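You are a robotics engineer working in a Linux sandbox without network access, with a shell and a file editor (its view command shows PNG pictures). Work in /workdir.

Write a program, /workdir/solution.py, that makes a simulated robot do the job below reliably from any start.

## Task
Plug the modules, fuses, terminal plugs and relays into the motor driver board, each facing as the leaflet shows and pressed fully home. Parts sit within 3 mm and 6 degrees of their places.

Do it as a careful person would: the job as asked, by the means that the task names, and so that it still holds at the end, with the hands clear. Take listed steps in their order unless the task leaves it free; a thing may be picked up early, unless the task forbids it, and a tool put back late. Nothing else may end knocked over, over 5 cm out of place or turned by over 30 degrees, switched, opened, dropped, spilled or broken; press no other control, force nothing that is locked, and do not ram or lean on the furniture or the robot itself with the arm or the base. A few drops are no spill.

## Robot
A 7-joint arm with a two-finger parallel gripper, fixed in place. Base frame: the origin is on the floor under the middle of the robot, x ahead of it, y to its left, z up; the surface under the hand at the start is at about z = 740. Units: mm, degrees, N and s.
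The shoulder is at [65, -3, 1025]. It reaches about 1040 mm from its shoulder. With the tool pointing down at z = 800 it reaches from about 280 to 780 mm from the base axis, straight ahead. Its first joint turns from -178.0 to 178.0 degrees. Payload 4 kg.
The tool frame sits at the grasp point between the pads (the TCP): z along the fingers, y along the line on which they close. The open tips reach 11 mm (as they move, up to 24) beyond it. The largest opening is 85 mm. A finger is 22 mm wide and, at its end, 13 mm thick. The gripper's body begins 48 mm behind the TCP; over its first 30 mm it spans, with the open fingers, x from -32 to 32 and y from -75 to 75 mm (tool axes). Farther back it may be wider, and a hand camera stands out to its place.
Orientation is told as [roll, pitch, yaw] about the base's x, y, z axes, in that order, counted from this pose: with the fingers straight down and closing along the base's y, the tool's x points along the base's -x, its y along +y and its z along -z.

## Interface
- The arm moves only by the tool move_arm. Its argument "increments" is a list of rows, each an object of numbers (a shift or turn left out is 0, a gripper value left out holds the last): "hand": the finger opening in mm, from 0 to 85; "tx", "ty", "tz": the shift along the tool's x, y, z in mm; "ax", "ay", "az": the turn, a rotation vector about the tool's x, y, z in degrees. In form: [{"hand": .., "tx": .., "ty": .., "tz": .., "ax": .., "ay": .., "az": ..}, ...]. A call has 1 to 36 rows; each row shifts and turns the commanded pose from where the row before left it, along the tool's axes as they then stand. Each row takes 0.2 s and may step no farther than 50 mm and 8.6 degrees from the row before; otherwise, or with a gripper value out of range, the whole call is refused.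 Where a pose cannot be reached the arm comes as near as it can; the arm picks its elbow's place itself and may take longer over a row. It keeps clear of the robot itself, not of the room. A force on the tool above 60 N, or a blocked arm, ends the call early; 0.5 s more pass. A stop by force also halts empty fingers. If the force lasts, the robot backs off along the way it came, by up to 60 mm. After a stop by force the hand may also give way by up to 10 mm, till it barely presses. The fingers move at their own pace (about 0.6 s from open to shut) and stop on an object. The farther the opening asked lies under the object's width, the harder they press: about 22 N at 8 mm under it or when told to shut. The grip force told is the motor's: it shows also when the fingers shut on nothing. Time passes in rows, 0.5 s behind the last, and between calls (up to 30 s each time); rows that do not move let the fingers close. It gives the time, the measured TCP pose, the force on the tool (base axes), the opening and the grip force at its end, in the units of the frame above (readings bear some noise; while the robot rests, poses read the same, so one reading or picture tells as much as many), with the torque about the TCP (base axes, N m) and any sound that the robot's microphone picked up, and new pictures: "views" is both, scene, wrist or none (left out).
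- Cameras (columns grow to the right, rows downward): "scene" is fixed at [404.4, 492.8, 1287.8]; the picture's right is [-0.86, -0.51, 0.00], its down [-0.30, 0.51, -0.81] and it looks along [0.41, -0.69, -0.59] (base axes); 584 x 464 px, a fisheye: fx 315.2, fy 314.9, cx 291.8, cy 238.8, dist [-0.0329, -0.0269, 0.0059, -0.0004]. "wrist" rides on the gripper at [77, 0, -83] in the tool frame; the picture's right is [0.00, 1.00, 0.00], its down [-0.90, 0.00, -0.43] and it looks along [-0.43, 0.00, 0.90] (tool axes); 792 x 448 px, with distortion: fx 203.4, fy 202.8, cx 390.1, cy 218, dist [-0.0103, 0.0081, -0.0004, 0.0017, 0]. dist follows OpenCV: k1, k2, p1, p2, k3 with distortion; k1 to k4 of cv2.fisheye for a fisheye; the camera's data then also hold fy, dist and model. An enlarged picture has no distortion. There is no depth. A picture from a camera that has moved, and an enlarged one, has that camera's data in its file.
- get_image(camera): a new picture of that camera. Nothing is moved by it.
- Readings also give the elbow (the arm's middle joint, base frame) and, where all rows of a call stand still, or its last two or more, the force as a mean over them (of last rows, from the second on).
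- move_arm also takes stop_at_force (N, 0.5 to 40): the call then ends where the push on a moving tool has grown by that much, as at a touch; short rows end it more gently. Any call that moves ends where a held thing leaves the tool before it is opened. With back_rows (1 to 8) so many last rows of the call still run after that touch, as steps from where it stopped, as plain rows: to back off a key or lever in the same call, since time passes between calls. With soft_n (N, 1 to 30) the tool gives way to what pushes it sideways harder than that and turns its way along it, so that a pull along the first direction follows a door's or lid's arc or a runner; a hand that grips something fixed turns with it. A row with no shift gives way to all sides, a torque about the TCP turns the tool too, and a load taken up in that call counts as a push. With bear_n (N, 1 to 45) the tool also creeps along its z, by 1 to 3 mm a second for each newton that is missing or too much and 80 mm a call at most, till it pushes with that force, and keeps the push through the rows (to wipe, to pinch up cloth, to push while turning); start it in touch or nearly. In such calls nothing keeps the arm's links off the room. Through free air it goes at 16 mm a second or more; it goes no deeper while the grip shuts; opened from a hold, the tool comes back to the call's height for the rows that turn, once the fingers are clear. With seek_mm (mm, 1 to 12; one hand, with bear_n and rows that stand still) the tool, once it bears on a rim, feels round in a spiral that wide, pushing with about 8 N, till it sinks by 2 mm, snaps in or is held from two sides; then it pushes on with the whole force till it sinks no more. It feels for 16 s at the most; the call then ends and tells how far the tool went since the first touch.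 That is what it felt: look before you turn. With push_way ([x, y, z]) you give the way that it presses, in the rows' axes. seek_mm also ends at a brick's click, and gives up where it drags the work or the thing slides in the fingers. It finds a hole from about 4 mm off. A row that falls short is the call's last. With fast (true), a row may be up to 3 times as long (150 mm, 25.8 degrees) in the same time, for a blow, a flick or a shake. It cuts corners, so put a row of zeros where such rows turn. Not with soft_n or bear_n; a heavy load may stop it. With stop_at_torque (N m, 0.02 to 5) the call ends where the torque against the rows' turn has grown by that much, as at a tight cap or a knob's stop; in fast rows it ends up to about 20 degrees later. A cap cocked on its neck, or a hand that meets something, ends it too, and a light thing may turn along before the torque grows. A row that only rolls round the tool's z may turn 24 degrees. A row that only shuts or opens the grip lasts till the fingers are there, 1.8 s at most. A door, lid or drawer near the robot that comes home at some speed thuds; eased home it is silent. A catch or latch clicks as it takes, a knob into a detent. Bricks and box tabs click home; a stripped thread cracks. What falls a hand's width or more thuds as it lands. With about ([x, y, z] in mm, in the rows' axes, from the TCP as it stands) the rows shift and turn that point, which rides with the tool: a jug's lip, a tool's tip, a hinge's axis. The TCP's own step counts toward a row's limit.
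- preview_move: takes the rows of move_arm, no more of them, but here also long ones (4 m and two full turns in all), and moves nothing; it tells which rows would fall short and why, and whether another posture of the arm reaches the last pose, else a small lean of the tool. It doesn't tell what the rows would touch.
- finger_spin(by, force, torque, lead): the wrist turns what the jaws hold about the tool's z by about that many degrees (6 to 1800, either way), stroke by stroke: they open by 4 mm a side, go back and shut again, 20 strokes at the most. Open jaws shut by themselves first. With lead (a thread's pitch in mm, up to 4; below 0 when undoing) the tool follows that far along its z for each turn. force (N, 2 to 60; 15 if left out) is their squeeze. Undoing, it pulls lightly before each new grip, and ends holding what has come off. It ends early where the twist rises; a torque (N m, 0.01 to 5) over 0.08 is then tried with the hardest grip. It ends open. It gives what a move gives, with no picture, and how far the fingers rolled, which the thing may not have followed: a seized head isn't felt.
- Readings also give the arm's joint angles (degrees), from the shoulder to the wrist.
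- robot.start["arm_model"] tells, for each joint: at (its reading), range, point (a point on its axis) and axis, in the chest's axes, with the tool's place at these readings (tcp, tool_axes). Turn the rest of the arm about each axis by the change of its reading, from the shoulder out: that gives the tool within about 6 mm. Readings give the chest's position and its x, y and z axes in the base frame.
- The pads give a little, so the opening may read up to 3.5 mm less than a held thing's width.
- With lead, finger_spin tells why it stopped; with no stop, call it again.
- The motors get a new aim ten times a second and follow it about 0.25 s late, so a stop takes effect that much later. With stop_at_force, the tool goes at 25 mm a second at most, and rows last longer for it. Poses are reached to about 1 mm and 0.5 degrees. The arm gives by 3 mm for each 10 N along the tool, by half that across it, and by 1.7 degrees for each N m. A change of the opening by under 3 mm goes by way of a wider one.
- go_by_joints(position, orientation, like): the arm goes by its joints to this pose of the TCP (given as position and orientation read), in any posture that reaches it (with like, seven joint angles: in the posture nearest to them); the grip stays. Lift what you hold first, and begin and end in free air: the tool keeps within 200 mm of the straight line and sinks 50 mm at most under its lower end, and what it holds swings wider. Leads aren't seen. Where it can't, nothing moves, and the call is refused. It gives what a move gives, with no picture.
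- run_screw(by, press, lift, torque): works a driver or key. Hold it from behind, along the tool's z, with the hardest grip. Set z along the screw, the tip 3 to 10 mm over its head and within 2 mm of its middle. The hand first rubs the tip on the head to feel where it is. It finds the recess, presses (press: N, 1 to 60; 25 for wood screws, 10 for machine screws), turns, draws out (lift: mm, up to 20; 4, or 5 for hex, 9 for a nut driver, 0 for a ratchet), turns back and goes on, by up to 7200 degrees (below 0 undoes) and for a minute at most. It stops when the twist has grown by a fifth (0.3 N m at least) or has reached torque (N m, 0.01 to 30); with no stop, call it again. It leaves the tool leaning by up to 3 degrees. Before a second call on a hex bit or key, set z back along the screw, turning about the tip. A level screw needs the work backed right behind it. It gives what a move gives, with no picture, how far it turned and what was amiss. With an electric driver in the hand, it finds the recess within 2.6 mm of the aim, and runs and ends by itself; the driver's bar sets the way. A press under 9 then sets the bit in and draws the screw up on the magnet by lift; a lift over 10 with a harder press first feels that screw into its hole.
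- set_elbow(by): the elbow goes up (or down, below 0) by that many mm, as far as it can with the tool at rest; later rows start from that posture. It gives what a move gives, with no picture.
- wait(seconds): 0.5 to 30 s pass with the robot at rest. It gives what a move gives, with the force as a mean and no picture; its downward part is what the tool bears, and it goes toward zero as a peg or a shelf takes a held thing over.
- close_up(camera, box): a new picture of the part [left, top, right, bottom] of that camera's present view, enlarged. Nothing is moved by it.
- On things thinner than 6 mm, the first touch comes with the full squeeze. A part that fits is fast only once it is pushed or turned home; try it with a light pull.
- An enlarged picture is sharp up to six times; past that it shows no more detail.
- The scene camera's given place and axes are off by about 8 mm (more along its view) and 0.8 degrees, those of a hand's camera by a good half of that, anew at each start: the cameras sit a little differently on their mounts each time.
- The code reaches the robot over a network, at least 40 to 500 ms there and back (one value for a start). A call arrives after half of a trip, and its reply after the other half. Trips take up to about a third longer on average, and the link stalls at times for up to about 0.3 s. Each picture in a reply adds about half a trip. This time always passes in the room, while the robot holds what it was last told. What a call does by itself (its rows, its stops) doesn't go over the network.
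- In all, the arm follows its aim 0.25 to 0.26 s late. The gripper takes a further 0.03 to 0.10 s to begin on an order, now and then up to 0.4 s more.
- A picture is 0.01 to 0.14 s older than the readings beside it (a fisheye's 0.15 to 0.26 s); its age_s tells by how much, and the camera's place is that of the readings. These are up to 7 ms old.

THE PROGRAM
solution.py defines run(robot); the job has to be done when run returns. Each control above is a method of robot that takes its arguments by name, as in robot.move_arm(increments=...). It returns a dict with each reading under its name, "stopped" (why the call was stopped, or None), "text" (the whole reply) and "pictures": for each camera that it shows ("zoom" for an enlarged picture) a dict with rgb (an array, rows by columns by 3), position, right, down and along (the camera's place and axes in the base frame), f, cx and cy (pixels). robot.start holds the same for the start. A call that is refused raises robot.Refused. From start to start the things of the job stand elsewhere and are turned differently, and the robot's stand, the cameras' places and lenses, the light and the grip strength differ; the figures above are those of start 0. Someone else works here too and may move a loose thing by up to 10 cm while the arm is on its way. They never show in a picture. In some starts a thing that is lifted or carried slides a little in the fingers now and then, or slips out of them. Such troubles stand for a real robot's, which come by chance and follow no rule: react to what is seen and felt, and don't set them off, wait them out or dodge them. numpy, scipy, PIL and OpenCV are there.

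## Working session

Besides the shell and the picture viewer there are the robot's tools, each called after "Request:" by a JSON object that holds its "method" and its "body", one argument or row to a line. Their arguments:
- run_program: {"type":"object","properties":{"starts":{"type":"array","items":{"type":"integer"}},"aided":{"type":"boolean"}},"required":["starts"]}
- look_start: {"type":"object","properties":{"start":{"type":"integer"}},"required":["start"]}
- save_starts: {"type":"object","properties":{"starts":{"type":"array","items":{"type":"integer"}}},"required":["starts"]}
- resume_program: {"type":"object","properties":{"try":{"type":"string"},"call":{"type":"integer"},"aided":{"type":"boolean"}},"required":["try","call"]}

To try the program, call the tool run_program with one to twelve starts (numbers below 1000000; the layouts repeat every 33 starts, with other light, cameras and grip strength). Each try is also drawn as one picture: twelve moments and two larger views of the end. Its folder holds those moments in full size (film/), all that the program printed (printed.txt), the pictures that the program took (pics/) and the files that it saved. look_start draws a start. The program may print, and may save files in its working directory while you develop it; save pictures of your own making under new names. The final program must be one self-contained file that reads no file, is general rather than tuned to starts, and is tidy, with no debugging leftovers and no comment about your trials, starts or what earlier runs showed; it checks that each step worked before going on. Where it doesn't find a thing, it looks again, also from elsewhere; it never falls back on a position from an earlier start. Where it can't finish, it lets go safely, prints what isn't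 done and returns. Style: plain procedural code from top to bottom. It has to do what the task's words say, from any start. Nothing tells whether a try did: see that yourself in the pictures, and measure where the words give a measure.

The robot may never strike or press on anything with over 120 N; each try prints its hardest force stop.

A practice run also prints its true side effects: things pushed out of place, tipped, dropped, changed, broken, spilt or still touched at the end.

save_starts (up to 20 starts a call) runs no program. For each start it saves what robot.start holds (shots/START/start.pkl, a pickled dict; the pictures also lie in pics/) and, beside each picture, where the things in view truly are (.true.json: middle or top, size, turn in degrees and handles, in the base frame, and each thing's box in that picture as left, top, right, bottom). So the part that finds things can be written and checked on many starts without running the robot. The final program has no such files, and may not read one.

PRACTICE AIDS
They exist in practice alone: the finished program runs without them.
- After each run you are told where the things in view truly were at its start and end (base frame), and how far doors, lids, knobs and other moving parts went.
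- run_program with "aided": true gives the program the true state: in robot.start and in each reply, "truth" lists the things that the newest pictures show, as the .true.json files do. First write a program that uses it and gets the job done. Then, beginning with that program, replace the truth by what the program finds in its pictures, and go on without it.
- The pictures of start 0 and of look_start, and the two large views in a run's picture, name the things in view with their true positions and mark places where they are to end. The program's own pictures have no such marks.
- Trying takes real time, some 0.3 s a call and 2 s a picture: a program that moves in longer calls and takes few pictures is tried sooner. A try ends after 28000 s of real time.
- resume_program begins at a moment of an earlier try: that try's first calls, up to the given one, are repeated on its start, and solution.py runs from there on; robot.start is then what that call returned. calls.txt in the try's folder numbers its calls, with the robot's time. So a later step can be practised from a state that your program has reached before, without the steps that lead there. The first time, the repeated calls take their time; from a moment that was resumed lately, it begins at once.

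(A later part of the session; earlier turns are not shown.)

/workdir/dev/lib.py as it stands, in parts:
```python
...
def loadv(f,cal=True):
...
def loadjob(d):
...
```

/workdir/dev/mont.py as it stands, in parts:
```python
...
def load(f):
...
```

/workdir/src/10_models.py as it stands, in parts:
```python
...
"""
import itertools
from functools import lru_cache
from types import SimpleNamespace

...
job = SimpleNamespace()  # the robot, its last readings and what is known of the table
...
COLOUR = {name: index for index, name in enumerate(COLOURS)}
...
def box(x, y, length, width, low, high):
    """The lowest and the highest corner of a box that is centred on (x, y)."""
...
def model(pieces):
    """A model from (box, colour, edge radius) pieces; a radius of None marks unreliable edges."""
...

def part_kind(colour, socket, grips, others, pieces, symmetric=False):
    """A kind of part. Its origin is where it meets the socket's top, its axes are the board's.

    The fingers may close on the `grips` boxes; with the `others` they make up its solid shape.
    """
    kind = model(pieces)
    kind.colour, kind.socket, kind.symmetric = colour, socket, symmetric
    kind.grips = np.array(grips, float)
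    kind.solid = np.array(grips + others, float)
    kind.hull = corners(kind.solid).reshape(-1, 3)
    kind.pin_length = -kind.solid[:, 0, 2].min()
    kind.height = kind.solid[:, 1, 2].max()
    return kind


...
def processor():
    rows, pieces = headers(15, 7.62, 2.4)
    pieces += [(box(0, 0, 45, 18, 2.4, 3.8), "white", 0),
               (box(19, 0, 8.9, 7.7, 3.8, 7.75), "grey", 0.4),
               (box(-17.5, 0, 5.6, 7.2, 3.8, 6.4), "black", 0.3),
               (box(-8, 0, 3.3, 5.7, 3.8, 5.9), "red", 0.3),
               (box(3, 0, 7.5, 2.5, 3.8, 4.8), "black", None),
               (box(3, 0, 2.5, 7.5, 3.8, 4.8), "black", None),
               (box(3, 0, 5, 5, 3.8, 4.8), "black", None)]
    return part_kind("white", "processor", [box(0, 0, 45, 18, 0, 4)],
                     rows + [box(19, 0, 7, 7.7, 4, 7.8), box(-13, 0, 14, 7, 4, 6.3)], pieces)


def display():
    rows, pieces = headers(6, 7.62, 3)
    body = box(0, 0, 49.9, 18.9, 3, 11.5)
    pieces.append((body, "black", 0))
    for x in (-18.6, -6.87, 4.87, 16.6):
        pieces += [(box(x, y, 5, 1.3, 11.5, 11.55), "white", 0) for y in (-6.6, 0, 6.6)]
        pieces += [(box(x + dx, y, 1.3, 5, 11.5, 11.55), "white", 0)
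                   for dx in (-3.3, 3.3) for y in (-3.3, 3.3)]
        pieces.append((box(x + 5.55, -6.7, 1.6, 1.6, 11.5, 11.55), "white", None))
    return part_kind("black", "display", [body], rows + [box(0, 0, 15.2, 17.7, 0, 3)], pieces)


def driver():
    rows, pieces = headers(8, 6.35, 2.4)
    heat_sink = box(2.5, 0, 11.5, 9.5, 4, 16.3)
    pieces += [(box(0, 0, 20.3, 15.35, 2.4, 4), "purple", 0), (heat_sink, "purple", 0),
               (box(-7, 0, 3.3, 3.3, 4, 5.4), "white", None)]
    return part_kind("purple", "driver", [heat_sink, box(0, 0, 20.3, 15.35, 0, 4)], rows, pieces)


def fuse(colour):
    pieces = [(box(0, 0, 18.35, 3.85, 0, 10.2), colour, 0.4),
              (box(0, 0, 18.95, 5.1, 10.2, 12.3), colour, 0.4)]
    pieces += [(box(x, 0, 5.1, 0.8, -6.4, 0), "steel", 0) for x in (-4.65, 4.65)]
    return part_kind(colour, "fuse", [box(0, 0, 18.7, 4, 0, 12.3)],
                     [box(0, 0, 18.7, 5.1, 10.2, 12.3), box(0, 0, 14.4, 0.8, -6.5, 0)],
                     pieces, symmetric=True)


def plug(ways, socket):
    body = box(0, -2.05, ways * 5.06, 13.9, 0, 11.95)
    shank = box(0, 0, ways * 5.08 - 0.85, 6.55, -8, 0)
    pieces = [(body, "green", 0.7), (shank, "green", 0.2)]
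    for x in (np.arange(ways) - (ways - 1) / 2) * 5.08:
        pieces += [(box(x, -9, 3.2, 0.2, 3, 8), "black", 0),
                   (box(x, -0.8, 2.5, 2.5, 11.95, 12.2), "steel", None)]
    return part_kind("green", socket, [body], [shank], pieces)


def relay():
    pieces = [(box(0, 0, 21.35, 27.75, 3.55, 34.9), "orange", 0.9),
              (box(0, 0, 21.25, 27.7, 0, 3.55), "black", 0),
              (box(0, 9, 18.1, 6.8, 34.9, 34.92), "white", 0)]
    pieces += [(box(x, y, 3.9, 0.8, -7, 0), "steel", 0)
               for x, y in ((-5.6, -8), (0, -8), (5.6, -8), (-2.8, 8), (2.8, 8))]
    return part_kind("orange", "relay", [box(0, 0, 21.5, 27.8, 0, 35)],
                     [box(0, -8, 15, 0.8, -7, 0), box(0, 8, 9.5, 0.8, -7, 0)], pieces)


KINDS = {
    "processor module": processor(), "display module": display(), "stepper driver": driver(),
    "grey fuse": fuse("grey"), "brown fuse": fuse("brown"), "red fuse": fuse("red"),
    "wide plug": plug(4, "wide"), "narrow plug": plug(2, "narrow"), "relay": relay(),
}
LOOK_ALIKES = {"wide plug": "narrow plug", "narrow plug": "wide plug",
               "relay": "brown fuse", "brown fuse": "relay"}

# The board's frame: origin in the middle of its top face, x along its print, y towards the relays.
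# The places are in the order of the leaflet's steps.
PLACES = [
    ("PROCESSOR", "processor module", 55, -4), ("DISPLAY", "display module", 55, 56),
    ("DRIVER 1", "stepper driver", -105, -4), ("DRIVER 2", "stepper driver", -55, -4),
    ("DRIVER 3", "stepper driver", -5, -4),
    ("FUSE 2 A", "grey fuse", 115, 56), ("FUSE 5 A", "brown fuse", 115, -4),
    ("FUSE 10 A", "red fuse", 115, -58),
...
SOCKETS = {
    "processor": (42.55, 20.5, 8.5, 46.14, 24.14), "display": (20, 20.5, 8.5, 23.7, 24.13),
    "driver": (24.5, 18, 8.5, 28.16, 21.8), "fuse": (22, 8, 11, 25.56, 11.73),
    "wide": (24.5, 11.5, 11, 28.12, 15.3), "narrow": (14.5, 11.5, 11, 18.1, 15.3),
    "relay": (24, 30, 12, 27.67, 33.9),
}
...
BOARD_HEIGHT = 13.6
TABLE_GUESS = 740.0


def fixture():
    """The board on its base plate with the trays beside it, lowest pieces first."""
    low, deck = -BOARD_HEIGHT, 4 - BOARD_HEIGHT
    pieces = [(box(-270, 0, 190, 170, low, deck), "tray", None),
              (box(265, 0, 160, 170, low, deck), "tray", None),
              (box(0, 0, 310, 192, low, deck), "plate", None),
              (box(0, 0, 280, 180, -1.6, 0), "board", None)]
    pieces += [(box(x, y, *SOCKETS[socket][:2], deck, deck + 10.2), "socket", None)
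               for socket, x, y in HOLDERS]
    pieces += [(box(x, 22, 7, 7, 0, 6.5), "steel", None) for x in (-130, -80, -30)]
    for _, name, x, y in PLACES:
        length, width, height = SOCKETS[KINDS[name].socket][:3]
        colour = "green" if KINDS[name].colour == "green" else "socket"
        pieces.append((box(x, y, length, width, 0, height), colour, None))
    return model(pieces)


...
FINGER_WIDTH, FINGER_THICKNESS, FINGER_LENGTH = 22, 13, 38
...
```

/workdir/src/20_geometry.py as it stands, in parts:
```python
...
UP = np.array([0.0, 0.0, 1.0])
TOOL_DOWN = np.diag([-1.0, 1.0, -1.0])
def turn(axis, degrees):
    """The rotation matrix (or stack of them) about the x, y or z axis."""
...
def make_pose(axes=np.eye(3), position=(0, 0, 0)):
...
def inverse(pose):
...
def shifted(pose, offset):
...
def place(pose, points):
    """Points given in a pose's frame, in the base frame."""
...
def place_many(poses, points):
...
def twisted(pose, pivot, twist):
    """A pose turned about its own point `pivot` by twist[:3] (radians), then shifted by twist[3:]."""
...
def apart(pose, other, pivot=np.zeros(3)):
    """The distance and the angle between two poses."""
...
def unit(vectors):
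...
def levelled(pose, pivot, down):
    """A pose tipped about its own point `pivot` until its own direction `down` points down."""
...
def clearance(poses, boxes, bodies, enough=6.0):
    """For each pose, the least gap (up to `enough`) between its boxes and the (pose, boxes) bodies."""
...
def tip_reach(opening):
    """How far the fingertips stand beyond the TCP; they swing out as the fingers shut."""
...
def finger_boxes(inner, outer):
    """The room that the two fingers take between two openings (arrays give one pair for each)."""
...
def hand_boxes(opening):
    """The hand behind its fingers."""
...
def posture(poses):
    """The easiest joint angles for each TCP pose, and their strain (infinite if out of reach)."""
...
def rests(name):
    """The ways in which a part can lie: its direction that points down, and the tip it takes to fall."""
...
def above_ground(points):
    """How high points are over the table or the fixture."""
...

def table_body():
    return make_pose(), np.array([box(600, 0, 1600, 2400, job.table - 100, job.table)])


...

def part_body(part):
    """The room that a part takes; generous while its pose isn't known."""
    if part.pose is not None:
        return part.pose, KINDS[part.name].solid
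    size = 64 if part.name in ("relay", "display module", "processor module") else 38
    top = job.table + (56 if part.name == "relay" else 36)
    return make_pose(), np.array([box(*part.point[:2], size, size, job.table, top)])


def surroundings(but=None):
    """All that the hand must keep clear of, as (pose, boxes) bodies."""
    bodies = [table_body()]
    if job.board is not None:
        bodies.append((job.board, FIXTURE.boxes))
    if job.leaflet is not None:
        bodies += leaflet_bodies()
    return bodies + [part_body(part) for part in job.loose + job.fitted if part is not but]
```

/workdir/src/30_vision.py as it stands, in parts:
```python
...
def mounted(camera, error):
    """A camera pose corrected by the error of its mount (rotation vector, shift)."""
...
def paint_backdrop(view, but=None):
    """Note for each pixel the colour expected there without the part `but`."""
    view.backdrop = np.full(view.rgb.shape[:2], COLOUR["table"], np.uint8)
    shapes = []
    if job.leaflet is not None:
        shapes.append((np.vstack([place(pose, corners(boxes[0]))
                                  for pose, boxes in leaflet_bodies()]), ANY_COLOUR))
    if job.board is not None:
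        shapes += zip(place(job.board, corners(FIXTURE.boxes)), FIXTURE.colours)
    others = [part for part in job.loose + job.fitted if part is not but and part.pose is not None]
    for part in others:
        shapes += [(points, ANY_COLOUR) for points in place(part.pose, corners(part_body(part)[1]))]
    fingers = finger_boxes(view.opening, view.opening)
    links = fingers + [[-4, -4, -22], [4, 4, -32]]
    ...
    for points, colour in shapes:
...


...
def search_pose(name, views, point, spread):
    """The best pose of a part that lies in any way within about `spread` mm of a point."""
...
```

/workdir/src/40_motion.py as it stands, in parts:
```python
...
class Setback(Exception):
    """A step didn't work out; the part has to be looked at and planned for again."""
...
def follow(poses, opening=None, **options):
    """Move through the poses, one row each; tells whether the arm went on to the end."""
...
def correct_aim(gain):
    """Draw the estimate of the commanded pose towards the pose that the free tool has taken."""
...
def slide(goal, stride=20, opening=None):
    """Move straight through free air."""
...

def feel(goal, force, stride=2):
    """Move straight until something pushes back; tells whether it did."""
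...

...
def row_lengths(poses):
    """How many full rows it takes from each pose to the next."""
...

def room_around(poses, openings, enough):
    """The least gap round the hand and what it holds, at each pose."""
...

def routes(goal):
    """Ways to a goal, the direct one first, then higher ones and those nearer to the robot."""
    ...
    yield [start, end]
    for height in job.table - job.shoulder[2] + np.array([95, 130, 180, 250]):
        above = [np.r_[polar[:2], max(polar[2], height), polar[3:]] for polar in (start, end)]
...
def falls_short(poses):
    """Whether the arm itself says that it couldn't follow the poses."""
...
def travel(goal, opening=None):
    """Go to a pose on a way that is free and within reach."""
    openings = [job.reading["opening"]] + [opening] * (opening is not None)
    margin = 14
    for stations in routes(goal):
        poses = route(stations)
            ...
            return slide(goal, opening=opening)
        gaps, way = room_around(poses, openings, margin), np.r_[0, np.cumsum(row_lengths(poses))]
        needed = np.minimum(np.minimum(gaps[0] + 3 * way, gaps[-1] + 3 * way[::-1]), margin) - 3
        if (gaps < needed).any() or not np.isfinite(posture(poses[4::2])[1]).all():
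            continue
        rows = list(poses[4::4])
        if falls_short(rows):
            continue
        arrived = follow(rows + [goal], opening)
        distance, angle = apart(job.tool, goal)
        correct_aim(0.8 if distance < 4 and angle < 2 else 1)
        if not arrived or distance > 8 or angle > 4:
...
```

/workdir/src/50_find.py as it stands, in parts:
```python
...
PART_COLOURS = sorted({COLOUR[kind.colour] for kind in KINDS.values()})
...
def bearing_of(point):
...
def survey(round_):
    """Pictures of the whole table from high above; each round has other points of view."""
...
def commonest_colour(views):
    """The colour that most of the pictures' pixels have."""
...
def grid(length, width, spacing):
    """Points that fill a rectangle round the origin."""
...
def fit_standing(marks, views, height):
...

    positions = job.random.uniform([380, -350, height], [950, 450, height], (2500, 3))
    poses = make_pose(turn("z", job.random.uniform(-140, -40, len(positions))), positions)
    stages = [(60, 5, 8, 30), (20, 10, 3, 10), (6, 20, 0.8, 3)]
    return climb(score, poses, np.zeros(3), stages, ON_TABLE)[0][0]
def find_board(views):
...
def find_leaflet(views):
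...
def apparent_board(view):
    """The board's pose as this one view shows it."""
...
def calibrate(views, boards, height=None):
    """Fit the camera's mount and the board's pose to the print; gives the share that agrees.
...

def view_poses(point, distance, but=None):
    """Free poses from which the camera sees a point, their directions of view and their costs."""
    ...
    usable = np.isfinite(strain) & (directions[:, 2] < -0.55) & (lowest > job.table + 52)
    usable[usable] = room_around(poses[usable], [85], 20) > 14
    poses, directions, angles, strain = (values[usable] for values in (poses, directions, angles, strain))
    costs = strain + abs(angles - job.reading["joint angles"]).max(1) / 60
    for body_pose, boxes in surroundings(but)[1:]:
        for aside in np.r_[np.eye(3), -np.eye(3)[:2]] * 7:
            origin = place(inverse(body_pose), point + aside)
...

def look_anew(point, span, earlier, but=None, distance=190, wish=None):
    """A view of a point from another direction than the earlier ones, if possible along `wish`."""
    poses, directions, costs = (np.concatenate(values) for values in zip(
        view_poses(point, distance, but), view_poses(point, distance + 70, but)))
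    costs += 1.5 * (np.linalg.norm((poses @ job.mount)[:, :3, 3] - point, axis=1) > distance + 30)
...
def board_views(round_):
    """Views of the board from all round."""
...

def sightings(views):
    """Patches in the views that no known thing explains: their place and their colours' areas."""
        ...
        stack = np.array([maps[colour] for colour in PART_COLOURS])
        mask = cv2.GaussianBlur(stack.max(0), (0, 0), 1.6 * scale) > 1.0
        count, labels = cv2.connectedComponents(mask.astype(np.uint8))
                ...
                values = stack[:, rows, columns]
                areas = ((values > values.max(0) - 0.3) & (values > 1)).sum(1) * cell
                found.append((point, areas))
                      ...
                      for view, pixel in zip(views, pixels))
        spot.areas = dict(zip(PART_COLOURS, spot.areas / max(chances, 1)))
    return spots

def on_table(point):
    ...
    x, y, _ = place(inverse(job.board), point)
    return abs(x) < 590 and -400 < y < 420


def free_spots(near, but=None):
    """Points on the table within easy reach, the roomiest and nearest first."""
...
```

View /workdir/m.png

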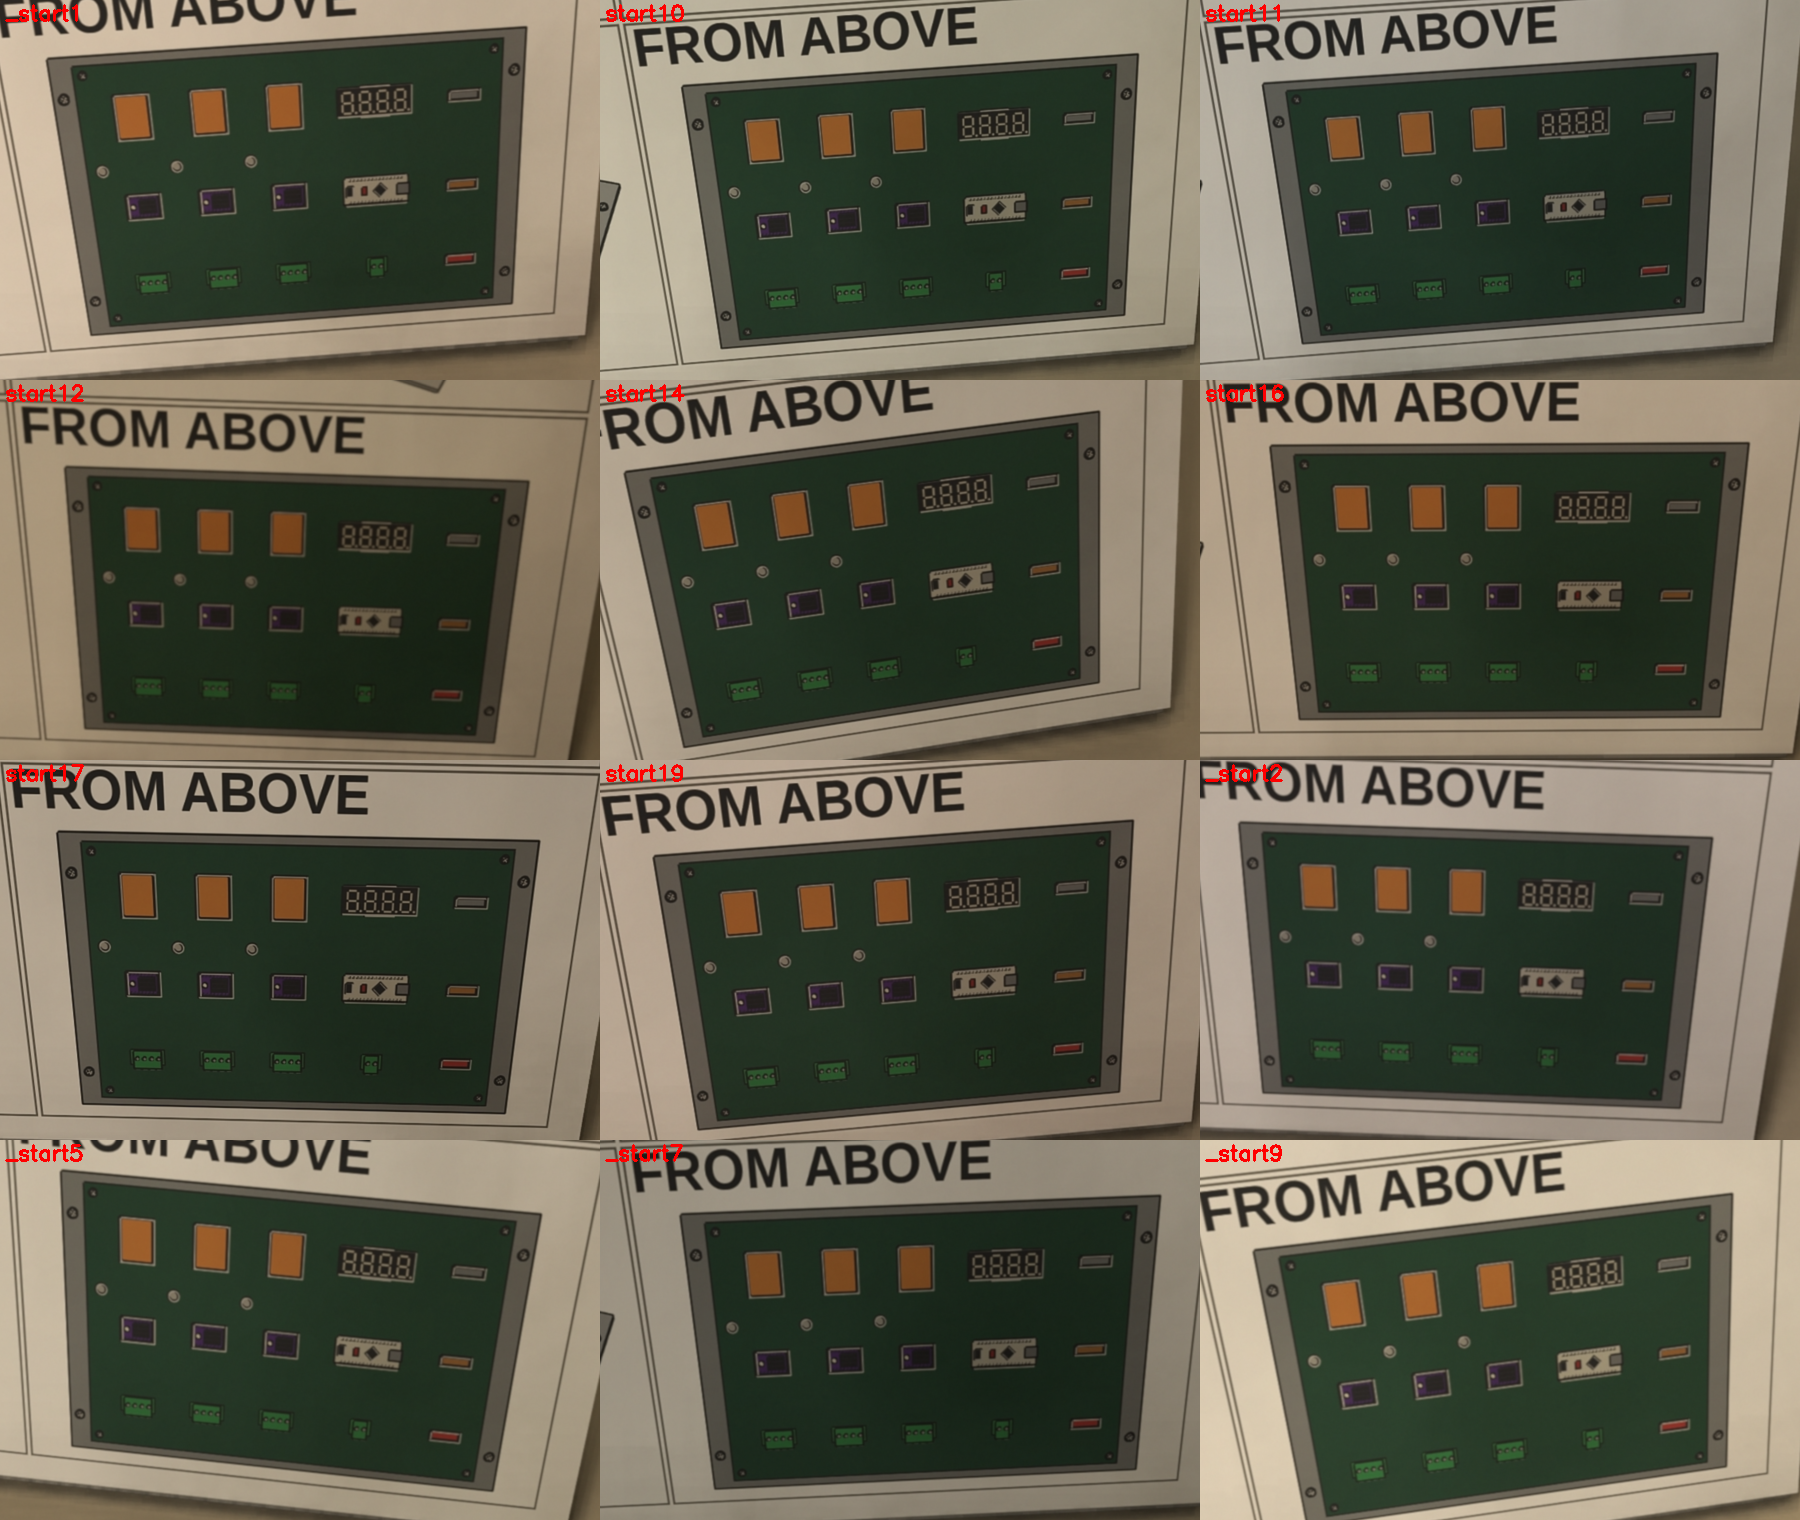

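```bash
cd /workdir; export OMP_NUM_THREADS=1; python3 - <<'E'
p='src/10_models.py'; s=open(p).read()
s=s.replace('import itertools\n','import itertools\nfrom collections import Counter\n')
s=s.replace('''def part_kind(colour, socket, grips, others, pieces, symmetric=False):
    """A kind of part. Its origin is where it meets the socket's top, its axes are the board's.

    The fingers may close on the `grips` boxes; with the `others` they make up its solid shape.
    """
    kind = model(pieces)
    kind.colour, kind.socket, kind.symmetric = colour, socket, symmetric
''','''def part_kind(sign, socket, grips, others, pieces, symmetric=False, press=None):
    """A kind of part. Its origin is where it meets the socket's top, its axes are the board's.

    Its sign is a colour and about how much of it shows from afar. The fingers may close on the
    `grips` boxes; with the `others` they make up its solid shape. `press` is the opening with
    which the fingertips press it home and the height at which they meet it.
    """
    kind = model(pieces)
    (kind.colour, kind.area), kind.socket, kind.symmetric = sign, socket, symmetric
''')
s=s.replace('''    kind.height = kind.solid[:, 1, 2].max()
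''','''    kind.press = press or (0, kind.solid[:, 1, 2].max())
''')
s=s.replace('''    return part_kind("white", "processor", [box(0, 0, 45, 18, 0, 4)],
                     rows + [box(19, 0, 7, 7.7, 4, 7.8), box(-13, 0, 14, 7, 4, 6.3)], pieces)''','''    return part_kind(("white", 730), "processor", [box(0, 0, 45, 18, 0, 4)],
                     rows + [box(19, 0, 7, 7.7, 4, 7.8), box(-13, 0, 14, 7, 4, 6.3)], pieces,
                     press=(10, 3.8))''')
s=s.replace('''part_kind("black", "display", [body], rows + [box(0, 0, 15.2, 17.7, 0, 3)], pieces)''','''part_kind(("black", 600), "display", [body], rows + [box(0, 0, 15.2, 17.7, 0, 3)], pieces)''')
s=s.replace('''part_kind("purple", "driver", [heat_sink, box(0, 0, 20.3, 15.35, 0, 4)], rows, pieces)''','''part_kind(("purple", 330), "driver", [heat_sink, box(0, 0, 20.3, 15.35, 0, 4)], rows,
                     pieces)''')
s=s.replace('''    return part_kind(colour, "fuse", [box(0, 0, 18.7, 4, 0, 12.3)],
                     [box(0, 0, 18.7, 5.1, 10.2, 12.3), box(0, 0, 14.4, 0.8, -6.5, 0)],
                     pieces, symmetric=True)''','''    return part_kind((colour, 265), "fuse", [box(0, 0, 18.7, 4, 0, 12.3)],
                     [box(0, 0, 18.7, 5.1, 10.2, 12.3), box(0, 0, 14.4, 0.8, -6.5, 0)],
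                     pieces, symmetric=True)''')
s=s.replace('part_kind("green", socket,','part_kind(("green", 113 * ways), socket,')
s=s.replace('part_kind("orange", "relay",','part_kind(("orange", 800), "relay",')
a=s.index('LOOK_ALIKES'); b=s.index("\n# The board's frame")
s=s[:a]+s[b:]
s=s.replace('''    pieces += [(box(x, y, *SOCKETS[socket][:2], deck''','''    pieces += [(box(x, y, 7, 7, deck, deck + 0.5), "steel", None)
               for x in (-358.5, -181, 191, 338.5) for y in (-79, 79)]
    pieces += [(box(x, y, *SOCKETS[socket][:2], deck''')
s=s.replace('''TABLE_GUESS = 740.0
''','''TABLE_GUESS = 740.0
TALLEST_PART = 45  # over the table; the hand travels above this, in case a part has been moved
''')
open(p,'w').write(s)

p='src/20_geometry.py'; s=open(p).read()
s=s.replace('''def table_body():
    return make_pose(), np.array([box(600, 0, 1600, 2400, job.table - 100, job.table)])''','''def table_body(raised=0):
    return make_pose(), np.array([box(600, 0, 1600, 2400, job.table - 100, job.table + raised)])''')
a=s.index('def part_body'); b=s.index('def surroundings')
s=s[:a]+'''def part_body(part):
    return part.pose, KINDS[part.name].solid


def middle_of(part):
    return place(part.pose, KINDS[part.name].middle)


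'''+s[b:]
open(p,'w').write(s)

p='src/30_vision.py'; s=open(p).read()
s=s.replace("if part is not but and part.pose is not None]","if part is not but]")
open(p,'w').write(s)

p='src/40_motion.py'; s=open(p).read()
a=s.index('def room_around'); b=s.index('def routes')
s=s[:a]+'''def room_around(poses, openings, bodies, enough):
    """The least gap between the bodies and the hand with what it holds, at each pose."""
    boxes = np.r_[finger_boxes(min(openings), max(openings)), hand_boxes(max(openings))]
    gaps = clearance(poses, boxes, bodies, enough)
    if job.held is not None:
        solid = KINDS[job.held.name].solid
        gaps = np.minimum(gaps, clearance(poses @ job.held.grip, solid, bodies, enough))
    return gaps


def keeps_clear(poses, openings, bodies, margin=14):
    """Whether a way keeps a margin from the bodies; near its ends it may be as close as they are."""
    gaps = room_around(poses, openings, bodies, margin)
    way = np.r_[0, np.cumsum(row_lengths(poses))]
    needed = np.minimum(np.minimum(gaps[0] + 3 * way, gaps[-1] + 3 * (way[-1] - way)), margin)
    return (gaps >= needed - 3).all()


'''+s[b:]
s=s.replace("np.array([95, 130, 180, 250])","np.array([90, 110, 135, 180, 250])")
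s=s.replace('''    margin = 14
    for stations''','''    for stations''')
s=s.replace('''        gaps, way = room_around(poses, openings, margin), np.r_[0, np.cumsum(row_lengths(poses))]
        needed = np.minimum(np.minimum(gaps[0] + 3 * way, gaps[-1] + 3 * way[::-1]), margin) - 3
        if (gaps < needed).any() or not np.isfinite(posture(poses[4::2])[1]).all():
            continue
        rows = list(poses[4::4])
        if falls_short(rows):
            continue
''','''        rows = list(poses[4::4])
        if not (keeps_clear(poses, openings, [table_body(TALLEST_PART)])
                and keeps_clear(poses, openings, surroundings(but=job.held))
                and np.isfinite(posture(poses[4::2])[1]).all() and not falls_short(rows)):
            continue
''')
s=s.replace('''def feel(goal''','''def edge_to(goal, tolerance=0.3):
    """Get to a nearby pose as exactly as the joints allow."""
    for _ in range(5):
        follow([goal] * 2)
        if apart(job.tool, goal)[0] < tolerance or job.reading["stopped"]:
            break
        correct_aim(0.6)


def feel(goal''')
open(p,'w').write(s)

p='src/50_find.py'; s=open(p).read()
s=s.replace("(2500, 3))","(6000, 3))").replace("stages = [(60, 5, 8, 30), (20, 10, 3, 10), (6, 20, 0.8, 3)]","stages = [(150, 5, 8, 30), (50, 8, 3, 10), (10, 20, 0.8, 3)]")
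s=s.replace("def view_poses(point, distance, but=None):","def view_poses(point, distance):")
s=s.replace("room_around(poses[usable], [85], 20) > 14","room_around(poses[usable], [85], surroundings(), 20) > 14")
s=s.replace("in surroundings(but)[1:]:\n        for aside","in surroundings()[1:]:\n        for aside")
s=s.replace("def look_anew(point, span, earlier, but=None, distance=190, wish=None):","def look_anew(point, span, earlier, distance=190, wish=None):")
s=s.replace("view_poses(point, distance, but), view_poses(point, distance + 70, but)","view_poses(point, distance), view_poses(point, distance + 70)")
s=s.replace("def sightings(views):","def sightings(views, threshold=1.0):")
s=s.replace("1.6 * scale) > 1.0","1.6 * scale) > threshold")
s=s.replace("(values > values.max(0) - 0.3) & (values > 1))","(values > values.max(0) - 1) & (values > threshold))")
s=s.replace('''        spot.areas = dict(zip(PART_COLOURS, spot.areas / max(chances, 1)))
''','''        spot.areas = dict(zip(PART_COLOURS, spot.areas / len(spot.points)))
        spot.share = len(spot.points) / max(chances, len(spot.points))
''')
s=s.replace("return abs(x) < 590 and -400 < y < 420","return abs(x) < 590 and -350 < y < 420")
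a=s.index('def free_spots')
s=s[:a]+'''def free_spots(near, but=None, taken=()):
    """Points on the table within easy reach, the roomiest and nearest first."""
    points = grid(400, 1000, 20) + [500, job.board[1, 3], job.table]
    radii = np.linalg.norm((points - job.shoulder)[:, :2], axis=1)
    points = points[(radii > 380) & (radii < 620)]
    bodies = surroundings(but)[1:]
    bodies += [(make_pose(position=point), np.array([box(0, 0, 50, 50, 0, 9)])) for point in taken]
    gaps = clearance(make_pose(position=points), np.array([box(0, 0, 1, 1, 0, 40)]), bodies, 90)
    return points[np.argsort(np.linalg.norm(points - near, axis=1) - 12 * gaps)]


def feel_table(taken):
    """The table's height, from a light touch of the shut fingers away from the taken points."""
    for spot in free_spots(job.tool[:3, 3], taken=taken)[:40:15]:
        touch = make_pose(turn("z", bearing_of(spot) + 180) @ TOOL_DOWN, spot + tip_reach(0) * UP)
        travel(shifted(touch, 60 * UP), 0)
        touched = (feel(shifted(touch, 6 * UP), 3, stride=5)
                   or feel(shifted(touch, -6 * UP), 3, stride=0.7))
        height = job.tool[2, 3] - tip_reach(0)
        slide(shifted(touch, 60 * UP))
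        if touched and abs(height - job.table) < 3:
            return height
    return job.table


def set_up():
    """Find the board and the leaflet and calibrate the camera; gives the views of the table."""
    for round_ in range(3):
        job.table, job.mount_error = TABLE_GUESS, np.zeros(6)
        views = survey(round_)
        if len(views) < 3:
            continue
        job.table_colour = commonest_colour(views)
        job.board, job.leaflet = find_board(views), find_leaflet(views)
        close = board_views(round_)
        if len(close) < 4 or calibrate(close, [apparent_board(view) for view in close]).min() < 0.7:
            continue
        for view in views:
            view.camera = mounted(view.told, job.mount_error)
        job.leaflet = find_leaflet(views)
        height = feel_table([spot.point for spot in sightings(views)])
        calibrate(close, [job.board] * len(close), height + BOARD_HEIGHT)
        return views
    raise Setback("the board wasn't found")


def missing():
    """The names of the parts that aren't accounted for, with their numbers."""
    return Counter(name for _, name, _, _ in PLACES) - Counter(
        part.name for part in job.loose + job.fitted)


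def resemblance(name, spot):
    """How much a patch looks like a kind of part; 0 is the most."""
    kind = KINDS[name]
    own = spot.areas[COLOUR[kind.colour]]
    if kind.colour == "black":
        own = max(own, spot.areas[COLOUR["grey"]])
    foreign = max(spot.areas[COLOUR[colour]] for colour in ("orange", "red", "purple", "green")
                  if colour != kind.colour and (colour, kind.colour) != ("orange", "brown"))
    return np.log(spot.share) - abs(np.log((own + 10) / kind.area)) - foreign / 200


def overlaps(fit, parts):
    bodies = [part_body(part) for part in parts]
    return clearance(fit.pose[None], KINDS[fit.name].grips, bodies)[0] < -2


def face_hidden(fit):
    """Whether a display lies on its face, so that no view can tell which way round it is."""
    return fit.name == "display module" and fit.pose[2, 2] < -0.7


def inspect(point):
    """Look closely at a point and note the part that lies there; tells whether there is one."""
    views, wish = [], None
    for count in range(1, 5):
        try:
            views.append(look_anew(point, 80, views, wish=wish))
        except Setback:
            return False
        spots = [spot for view in views[-2:] for spot in sightings([view], 0.5)
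                 if np.linalg.norm(spot.point - point) < 32]
        names = [name for name in KINDS if any(resemblance(name, spot) > -2 for spot in spots)]
        if count == 1:
            continue
        fits = [search_pose(name, views[-3:], point, 7) for name in names]
        fits = [fit for fit in fits if fit.match > 0.5 and not overlaps(fit, job.loose + job.fitted)]
        if not fits:
            return False
        fit = max(fits, key=lambda fit: fit.merit)
        sure = fit.agreement > 0.5 and (fit.lead > 35 or face_hidden(fit))
        if sure or (count == 4 and fit.agreement > 0.38):
            job.loose.append(SimpleNamespace(name=fit.name, pose=fit.pose, views=views[-3:], failed=[]))
            return True
        if fit.agreement < 0.25 and count == 3:
            return False
        point, wish = middle_of(fit), -fit.pose[:3, 2] if fit.agreement > 0.38 else None
    return False


def follow_up(views, threshold, least):
    """Inspect the patches in the views that look most like the missing parts, the nearest first."""
    spots, tried = sightings(views, threshold), Counter()
    while True:
        chosen = []
        for name, count in missing().items():
            ranked = sorted(spots, key=lambda spot: -resemblance(name, spot))[:count]
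            chosen += [(name, spot) for spot in ranked
                       if resemblance(name, spot) > least and tried[name] < 6]
        if not chosen:
            return
        name, spot = min(chosen, key=lambda pair: np.linalg.norm(pair[1].point - job.tool[:3, 3]))
        known = len(job.loose)
        if inspect(spot.point) and name in missing() and job.loose[-1].name != name:
            if np.linalg.norm(middle_of(job.loose[-1]) - spot.point) > 14:
                inspect(spot.point)
        tried[name] += len(job.loose) == known
        spots = [other for other in spots if other is not spot and all(
            np.linalg.norm(middle_of(part) - other.point) > 16 for part in job.loose[known:])]


def search_for(name, near=None):
    """Look for a missing part: where it was last, then round there, then all over the table."""
    if near is not None:
        point = np.r_[near[:2], near[2] - above_ground(near) + 8]
        views = []
        for span in (200, 300, 420):
            try:
                views.append(look_anew(point, span, views, distance=0.4 * span + 150, wish=-UP))
            except Setback:
                continue
            follow_up(views, 1.0, -1.5)
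            if name not in missing():
                return
        if inspect(point) and name not in missing():
            return
    for round_ in range(3):
        follow_up(survey(round_ + 1 - job.searches % 2), 0.5 if round_ else 1.0, -2.5 - round_)
        if name not in missing():
            return
    job.searches += 1
'''
open(p,'w').write(s)
E
cat > src/60_plan.py <<'E'


# ---------------------------------------------------------------------------------------------
# Choosing how to grip
# ---------------------------------------------------------------------------------------------

HOVER = 50  # how far above a grip the hand arrives and leaves


def pad_fits(face, along, aside):
    """Places for a pad on a face's points: how far it goes along and aside, and the grip's weakness."""
    depths, sides = face @ along, face @ aside
    step = max(np.ptp(depths) / 15, 0.7)
    tips, offsets = (values.ravel() for values in np.meshgrid(
        np.arange(depths.min() + 2.5, depths.max() + 2, step),
        np.arange(-12, 12.1, 1.5) + (sides.min() + sides.max()) / 2))
    touched = ((depths < tips[:, None]) & (depths > tips[:, None] - 30)
               & (abs(sides - offsets[:, None]) < FINGER_WIDTH / 2)).astype(float)
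    counts = np.maximum(touched.sum(1), 1)
    centres = touched @ face / counts[:, None]
    radii = np.sqrt(np.maximum(touched @ (face ** 2).sum(1) / counts - (centres ** 2).sum(1), 0.1))
    off_axis = np.linalg.norm(centres[:, :2], axis=1)
    off_pad = abs(centres @ aside - offsets)
    weakness = 5 / radii + 12 / np.sqrt(counts) + 0.7 * off_axis / radii + 0.04 * off_pad
    return tips, offsets, weakness


@lru_cache(maxsize=None)
def grasps(name):
    """All ways to grip a kind of part: the tool's poses in its frame, the widths and weaknesses."""
    kind, found = KINDS[name], []
    for (low, high), closing in itertools.product(kind.grips, (0, 1)):
        width, spans = high[closing] - low[closing], [np.arange(a + 0.35, b, 0.7) for a, b in zip(low, high)]
        spans[closing] = [0]
        face = np.array(list(itertools.product(*spans)))
        across = np.eye(3)[closing]
        for angle in np.arange(-180, 180, 7.5):
            along = turn("xy"[closing], angle) @ -UP
            aside = np.cross(across, along)
            tips, offsets, weakness = pad_fits(face, along, aside)
            points = (np.outer(tips - tip_reach(width), along) + np.outer(offsets, aside)
                      + across * (low + high) / 2)
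            for sign in (1, -1):
                poses = make_pose(np.c_[sign * aside, sign * across, along], points)
                boxes = np.r_[finger_boxes(width + 0.2, width + 8), hand_boxes(width)]
                good = weakness < min(weakness.min() + 5, 9)
                good[good] = clearance(poses[good], boxes, [(make_pose(), kind.solid)], 1) > 0
                found += [(pose, width, weak, len(found)) for pose, weak in zip(poses[good], weakness[good])]
    poses, widths, weakness, firsts = map(np.array, zip(*found))
    return SimpleNamespace(poses=poses, widths=widths, weakness=weakness, firsts=firsts)


def lean_of(poses):
    return np.degrees(np.arccos(np.clip(-poses[..., 2, 2], -1, 1)))


def way_out(tools):
    """The direction in which the open fingers come and go: as near to up as their pads allow."""
    return unit(UP - tools[..., 2:3, 1] * tools[..., :3, 1])


def reach_costs(tools):
    """The arm's strain at tool poses and above them; infinite where it can't get there."""
    costs = np.where(lean_of(tools) < 66, 0.0, np.inf)
    for height in (0, HOVER):
        some = np.isfinite(costs)
        if some.any():
            costs[some] += posture(shifted(tools[some], height * UP))[1]
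    return costs


def room_costs(tools, widths, openings, bodies, least=0.35):
    """How tight it is for the hand at tool poses and on its way there; infinite where it collides."""
    costs = np.zeros(len(tools))
    for width, opening in set(zip(widths, openings)):
        for height in (0, 6, 15, 30, HOVER):
            some = np.flatnonzero((widths == width) & (openings == opening) & np.isfinite(costs))
            if not len(some):
                break
            poses = shifted(tools[some], height * way_out(tools[some]))
            fingers = clearance(poses, finger_boxes(opening if height else width, opening), bodies, 2.5)
            hand = clearance(poses, hand_boxes(opening), bodies, 8)
            tight = np.where((fingers > least) & (hand > 3), 0.3 * (2.5 - fingers) + 0.15 * (8 - hand), np.inf)
            costs[some] = np.maximum(costs[some], tight)
    return costs


def seat_of(spot):
    """The pose of the part that sits at one of the PLACES."""
    _, name, x, y = spot
    return job.board @ make_pose(position=[x, y, SOCKETS[KINDS[name].socket][2]])


def seats(name, seat):
    return [seat, seat @ make_pose(turn("z", 180))] if KINDS[name].symmetric else [seat]


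def seating_costs(part, seat, poses, widths):
    """The cost of pushing a part into a seat with each of some grasps."""
    tools = seat @ poses
    costs = reach_costs(tools) + (lean_of(tools) / 40) ** 2
    some = np.isfinite(costs)
    costs[some] += room_costs(tools[some], widths[some], widths[some] + 6, surroundings(part))
    return costs


def lying_poses(name, point):
    """The poses in which a part may be set down at a point of the table, and their risks."""
    kind, poses, risks = KINDS[name], [], []
    for down, tip in rests(name):
        if tip > 7:
            pose = levelled(make_pose(position=-kind.middle), kind.middle, down)
            pose = shifted(pose, -place(pose, kind.hull)[:, 2].min() * UP)
            poses += list(make_pose(turn("z", np.arange(0, 360, 20)), point) @ pose)
            risks += [2.5 + 20 / tip] * 18
    return np.array(poses), np.array(risks)


def outlook(part, seat, point):
    """What it costs to get a part into a seat, with or without setting it down at a point.

    Gives, for each grasp, the cost of seating it and of setting it down first; and, for each way
    of lying there, the pose, the cost from there on and the best next grasp.
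    """
    options = grasps(part.name)
    direct = np.min([seating_costs(part, pose, options.poses, options.widths)
                     for pose in seats(part.name, seat)], axis=0) + options.weakness
    lying, risks = lying_poses(part.name, point)
    leaders, groups = np.unique(options.firsts, return_inverse=True)
    holds = np.empty((len(lying), len(direct)), np.float32)
    for first in range(0, len(lying), 18):
        tools = lying[first] @ options.poses
        costs = np.where(lean_of(tools) < 58, 0.5 * (lean_of(tools) / 45) ** 2, np.inf)
        some = np.isfinite(costs)
        costs[some] += room_costs(tools[some], options.widths[some], options.widths[some] + 10,
                                  [table_body()])
        turned = (lying[first:first + 18, None] @ options.poses[leaders]).reshape(-1, 4, 4)
        holds[first:first + 18] = costs + reach_costs(turned).reshape(18, -1)[:, groups]
    onward = direct
    for _ in range(2):
        values = risks + (holds + onward).min(1)
        following = (holds + onward).argmin(1)
        aside = (holds + values[:, None]).min(0) + 0.6 * options.weakness
        onward = np.minimum(direct, aside)
    return SimpleNamespace(direct=direct, aside=aside, lying=lying, values=values, following=following)


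def picking_costs(part, wanted, twist, spare):
    """The tool poses, openings and costs of the wanted grasps, where a part lies now.

    The fingers close `twist` degrees askew, which turns the part, and clear it by `spare` mm.
    """
    kind, options = KINDS[part.name], grasps(part.name)
    turned = twisted(part.pose, kind.middle, np.r_[0, 0, np.radians(twist), 0, 0, 0])
    tools, openings = turned @ options.poses, options.widths + 2 * spare
    if twist:
        spread = abs(place_many(inverse(tools), place(part.pose, kind.hull))[..., 1]).max(1)
        openings = 2 * np.ceil(spread + spare)
    costs = np.where(wanted & (openings <= 85), 0.5 * (lean_of(tools) / 45) ** 2, np.inf)
    some = np.isfinite(costs)
    costs[some] += reach_costs(tools[some])
    some = np.isfinite(costs)
    costs[some] += room_costs(tools[some], options.widths[some], openings[some], surroundings(part))
    for failure in part.failed:
        costs += 3 * (np.einsum("nij,ij->n", options.poses[:, :3, :3], failure[:3, :3]) > 2.85)
    return tools, openings, costs + abs(twist) / 8 + 2 / spare


def plan_grip(part, seat):
    """The best way to take hold of a part for a seat, or None."""
    options = grasps(part.name)
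    ahead = outlook(part, seat, free_spots(middle_of(part), part)[0])
    onward, best = np.minimum(ahead.direct, ahead.aside), None
    for twist, spare in itertools.product((0, 12, -12, 24, -24, 36, -36), (4.5, 2)):
        bound = np.inf if best is None else best.cost - abs(twist) / 8 - 2 / spare
        if not (onward < bound).any():
            continue
        tools, openings, costs = picking_costs(part, onward < bound, twist, spare)
        choice = (costs + onward).argmin()
        if costs[choice] + onward[choice] < (np.inf if best is None else best.cost):
            best = SimpleNamespace(
                part=part, grasp=options.poses[choice], width=options.widths[choice],
                tool=tools[choice], opening=openings[choice], cost=costs[choice] + onward[choice],
                direct=ahead.direct[choice] <= ahead.aside[choice])
    return best


def resting_places(part, seat):
    """Tool poses that set the held part down well for its next grip, the best first."""
    options, bodies = grasps(part.name), surroundings(part)
    spots = free_spots(middle_of(part), part)
    for _ in range(5):
        ahead = outlook(part, seat, spots[0])
        tools, widths = ahead.lying @ inverse(part.grip), np.full(len(ahead.lying), part.width)
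        costs = (np.minimum(ahead.values, 60) + reach_costs(tools) + 0.5 * (lean_of(tools) / 45) ** 2
                 + room_costs(tools, widths, widths + 8, bodies, least=-3))
        widths = options.widths[ahead.following]
        costs += np.minimum(room_costs(ahead.lying @ options.poses[ahead.following], widths,
                                       widths + 9, bodies), 6)
        costs += abs(posture(tools)[0] - job.reading["joint angles"]).max(1) / 300
        yield from (tools[choice] for choice in np.argsort(costs)[:3] if np.isfinite(costs[choice]))
        spots = spots[np.linalg.norm(spots - spots[0], axis=1) > 90]
E
cat > dev/t5.py <<'E'
from lib import *
def scene(d):
    s=int(d.split('start')[1]); loadjob(d); F=pickle.load(open(d+'/fits.pkl','rb'))
    job.leaflet=find_leaflet([loadv(f) for f in sorted(glob.glob(d+'/s?.pkl'))])
    job.loose=[SimpleNamespace(name=f.name,pose=f.pose,failed=[]) for f in F.values()]; return s
def do(d):
    s=scene(d); out=[]
    for spot in PLACES:
        seat=seat_of(spot); t0=time.time(); parts=[p for p in job.loose if p.name==spot[1]]
        if not parts: continue
        p=parts[0]; b=plan_grip(p,seat); m=middle_of(p); tilt=np.degrees(np.arccos(p.pose[2,2]))
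        if b is None: out.append(f'{s} {spot[0]} {m.round()} tilt {tilt:.0f} NONE')
        else:
            o=grasps(p.name); w=o.weakness[np.flatnonzero((o.poses==b.grasp).all((1,2)))[0]]; tw=apart(b.tool,p.pose@b.grasp)[1]
            out.append(f"{s} {spot[0]} {m.round()} tilt {tilt:.0f} cost {b.cost:.1f} weak {w:.1f} {'' if b.direct else 'ASIDE'} w{b.width:.0f} o{b.opening:.0f} lean {lean_of(b.tool):.0f}/{lean_of(b.grasp):.0f} tw {tw:.0f} tip {place(b.grasp,np.array([0,0,tip_reach(b.width)])).round(1)} {time.time()-t0:.1f}s")
        job.loose=[q for q in job.loose if q is not p]; p.pose=seat; job.fitted.append(p)
    print('\n'.join(out),flush=True)
if __name__=='__main__':
    from multiprocessing import Pool
    for k in KINDS: t0=time.time(); g=grasps(k); print(k,len(g.poses),g.weakness.min().round(1),round(time.time()-t0,1))
    Pool(2).map(do,sys.argv[1:] or sorted(glob.glob('runs/01[12]_*')),1)
E
python3 dev/t5.py runs/011_start0 runs/012_start12
```

```text
processor module 32678 1.3 1.0
display module 35872 1.1 1.1
stepper driver 48672 1.7 1.8
grey fuse 23672 1.4 0.9
brown fuse 23672 1.4 1.0
red fuse 23672 1.4 0.9
wide plug 44744 1.3 0.9
narrow plug 45736 1.9 0.9
relay 36224 0.8 1.4
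0 PROCESSOR [727. 256. 747.] tilt 0 cost 3.3 weak 2.2  w18 o27 lean 7/8 tw 0 tip [-3.2  0.   1.8] 1.8s
0 DISPLAY [461. -82. 748.] tilt 1 cost 1.8 weak 1.4  w19 o28 lean 1/0 tw 0 tip [-0.1  0.   2.9] 2.5s
0 DRIVER 1 [441. 103. 751.] tilt 0 cost 2.3 weak 1.9  w12 o20 lean 0/0 tw 0 tip [2.5 0.2 4.2] 3.7s
0 DRIVER 2 [743. 451. 751.] tilt 0 cost 3.3 weak 2.4  w10 o18 lean 23/23 tw 0 tip [6.3 0.  8.7] 3.5s
0 FUSE 2 A [468. 240. 742.] tilt 87 cost 10.1 weak 5.3  w19 o28 lean 42/45 tw 0 tip [ 0.  -5.7  1.5] 2.5s
0 FUSE 5 A [455.   5. 742.] tilt 87 cost 15.8 weak 3.1 ASIDE w19 o28 lean 3/90 tw 0 tip [ 0.   0.9 10.8] 1.9s
0 FUSE 10 A [673. 367. 746.] tilt 87 NONE
0 MOTOR 1 [535. 283. 751.] tilt 90 cost 8.0 weak 3.2  w20 o29 lean 52/38 tw 0 tip [ 0.  -5.8  3.5] 4.4s
0 MOTOR 2 [569. -76. 754.] tilt 0 cost 2.2 weak 1.4  w14 o23 lean 0/0 tw 0 tip [ 0.  -2.   3.1] 3.3s
0 MOTOR 3 [ 715. -223.  750.] tilt 0 cost 1.8 weak 1.4  w14 o23 lean 0/0 tw 0 tip [ 0.  -2.   3.1] 3.0s
0 12 V IN [702. 471. 749.] tilt 0 cost 3.6 weak 2.7  w14 o23 lean 22/23 tw 0 tip [ 4.4 -2.   6.6] 2.8s
0 RELAY 1 [622. 499. 760.] tilt 0 cost 2.1 weak 0.9  w28 o37 lean 30/30 tw 0 tip [-7.1  0.   8. ] 2.0s
0 RELAY 2 [408. 156. 760.] tilt 0 cost 1.2 weak 0.8  w28 o37 lean 0/0 tw 0 tip [0.1 0.  4.7] 1.8s
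0 RELAY 3 [ 774. -301.  761.] tilt 0 cost 1.5 weak 0.9  w28 o37 lean 15/15 tw 0 tip [-4.3  0.   6.8] 2.2s
12 PROCESSOR [395. 342. 747.] tilt 0 cost 2.6 weak 1.8  w18 o27 lean 0/0 tw 0 tip [-0.1  0.   1.3] 1.7s
12 DISPLAY [ 591. -301.  749.] tilt 180 cost 12.5 weak 3.2 ASIDE w19 o28 lean 38/142 tw 0 tip [7.8 0.  2.8] 3.3s
12 DRIVER 1 [733. 286. 751.] tilt 0 cost 4.1 weak 2.0  w12 o20 lean 7/8 tw 0 tip [ 2.5 -0.5  5.7] 3.8s
12 DRIVER 2 [807. 305. 751.] tilt 0 cost 8.2 weak 2.6  w10 o32 lean 45/45 tw 24 tip [-6.6  0.  12. ] 6.0s
12 DRIVER 3 [ 696. -129.  751.] tilt 0 cost 2.5 weak 2.1  w10 o18 lean 0/0 tw 0 tip [2.3 0.  4.2] 3.4s
12 FUSE 2 A [535. 245. 744.] tilt 67 cost 9.7 weak 5.8  w19 o28 lean 30/38 tw 0 tip [ 0.  -7.2  1. ] 2.0s
12 FUSE 5 A [ 649. -310.  742.] tilt 88 cost 11.3 weak 6.9  w19 o28 lean 58/30 tw 0 tip [ 0.  -8.7  0.6] 2.1s
12 FUSE 10 A [744. 370. 741.] tilt 88 cost 17.7 weak 5.7 ASIDE w19 o28 lean 25/112 tw 0 tip [ 0.   3.5 16.3] 1.7s
12 MOTOR 1 [419.  76. 750.] tilt 1 cost 1.8 weak 1.4  w14 o23 lean 1/0 tw 0 tip [ 0.  -2.   3.1] 3.4s
12 MOTOR 2 [523. -76. 754.] tilt 5 cost 1.9 weak 1.4  w14 o23 lean 5/0 tw 0 tip [ 0.  -2.   3.1] 2.8s
12 MOTOR 3 [694.  87. 750.] tilt 0 cost 1.8 weak 1.4  w14 o23 lean 0/0 tw 0 tip [ 0.  -2.   3.1] 2.3s
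12 12 V IN [427. 201. 750.] tilt 1 cost 2.6 weak 2.1  w14 o23 lean 1/0 tw 0 tip [-0.2 -2.   2.3] 2.7s
12 RELAY 1 [476. 256. 754.] tilt 94 cost 5.6 weak 1.7  w28 o37 lean 50/45 tw 0 tip [-1.5  0.  10.6] 3.0s
12 RELAY 2 [433.  -2. 761.] tilt 0 cost 1.2 weak 0.8  w28 o37 lean 0/0 tw 0 tip [0.1 0.  4.7] 2.6s
12 RELAY 3 [680. -34. 761.] tilt 0 cost 1.3 weak 0.9  w28 o37 lean 0/0 tw 0 tip [0.1 0.  9.3] 3.0s
```

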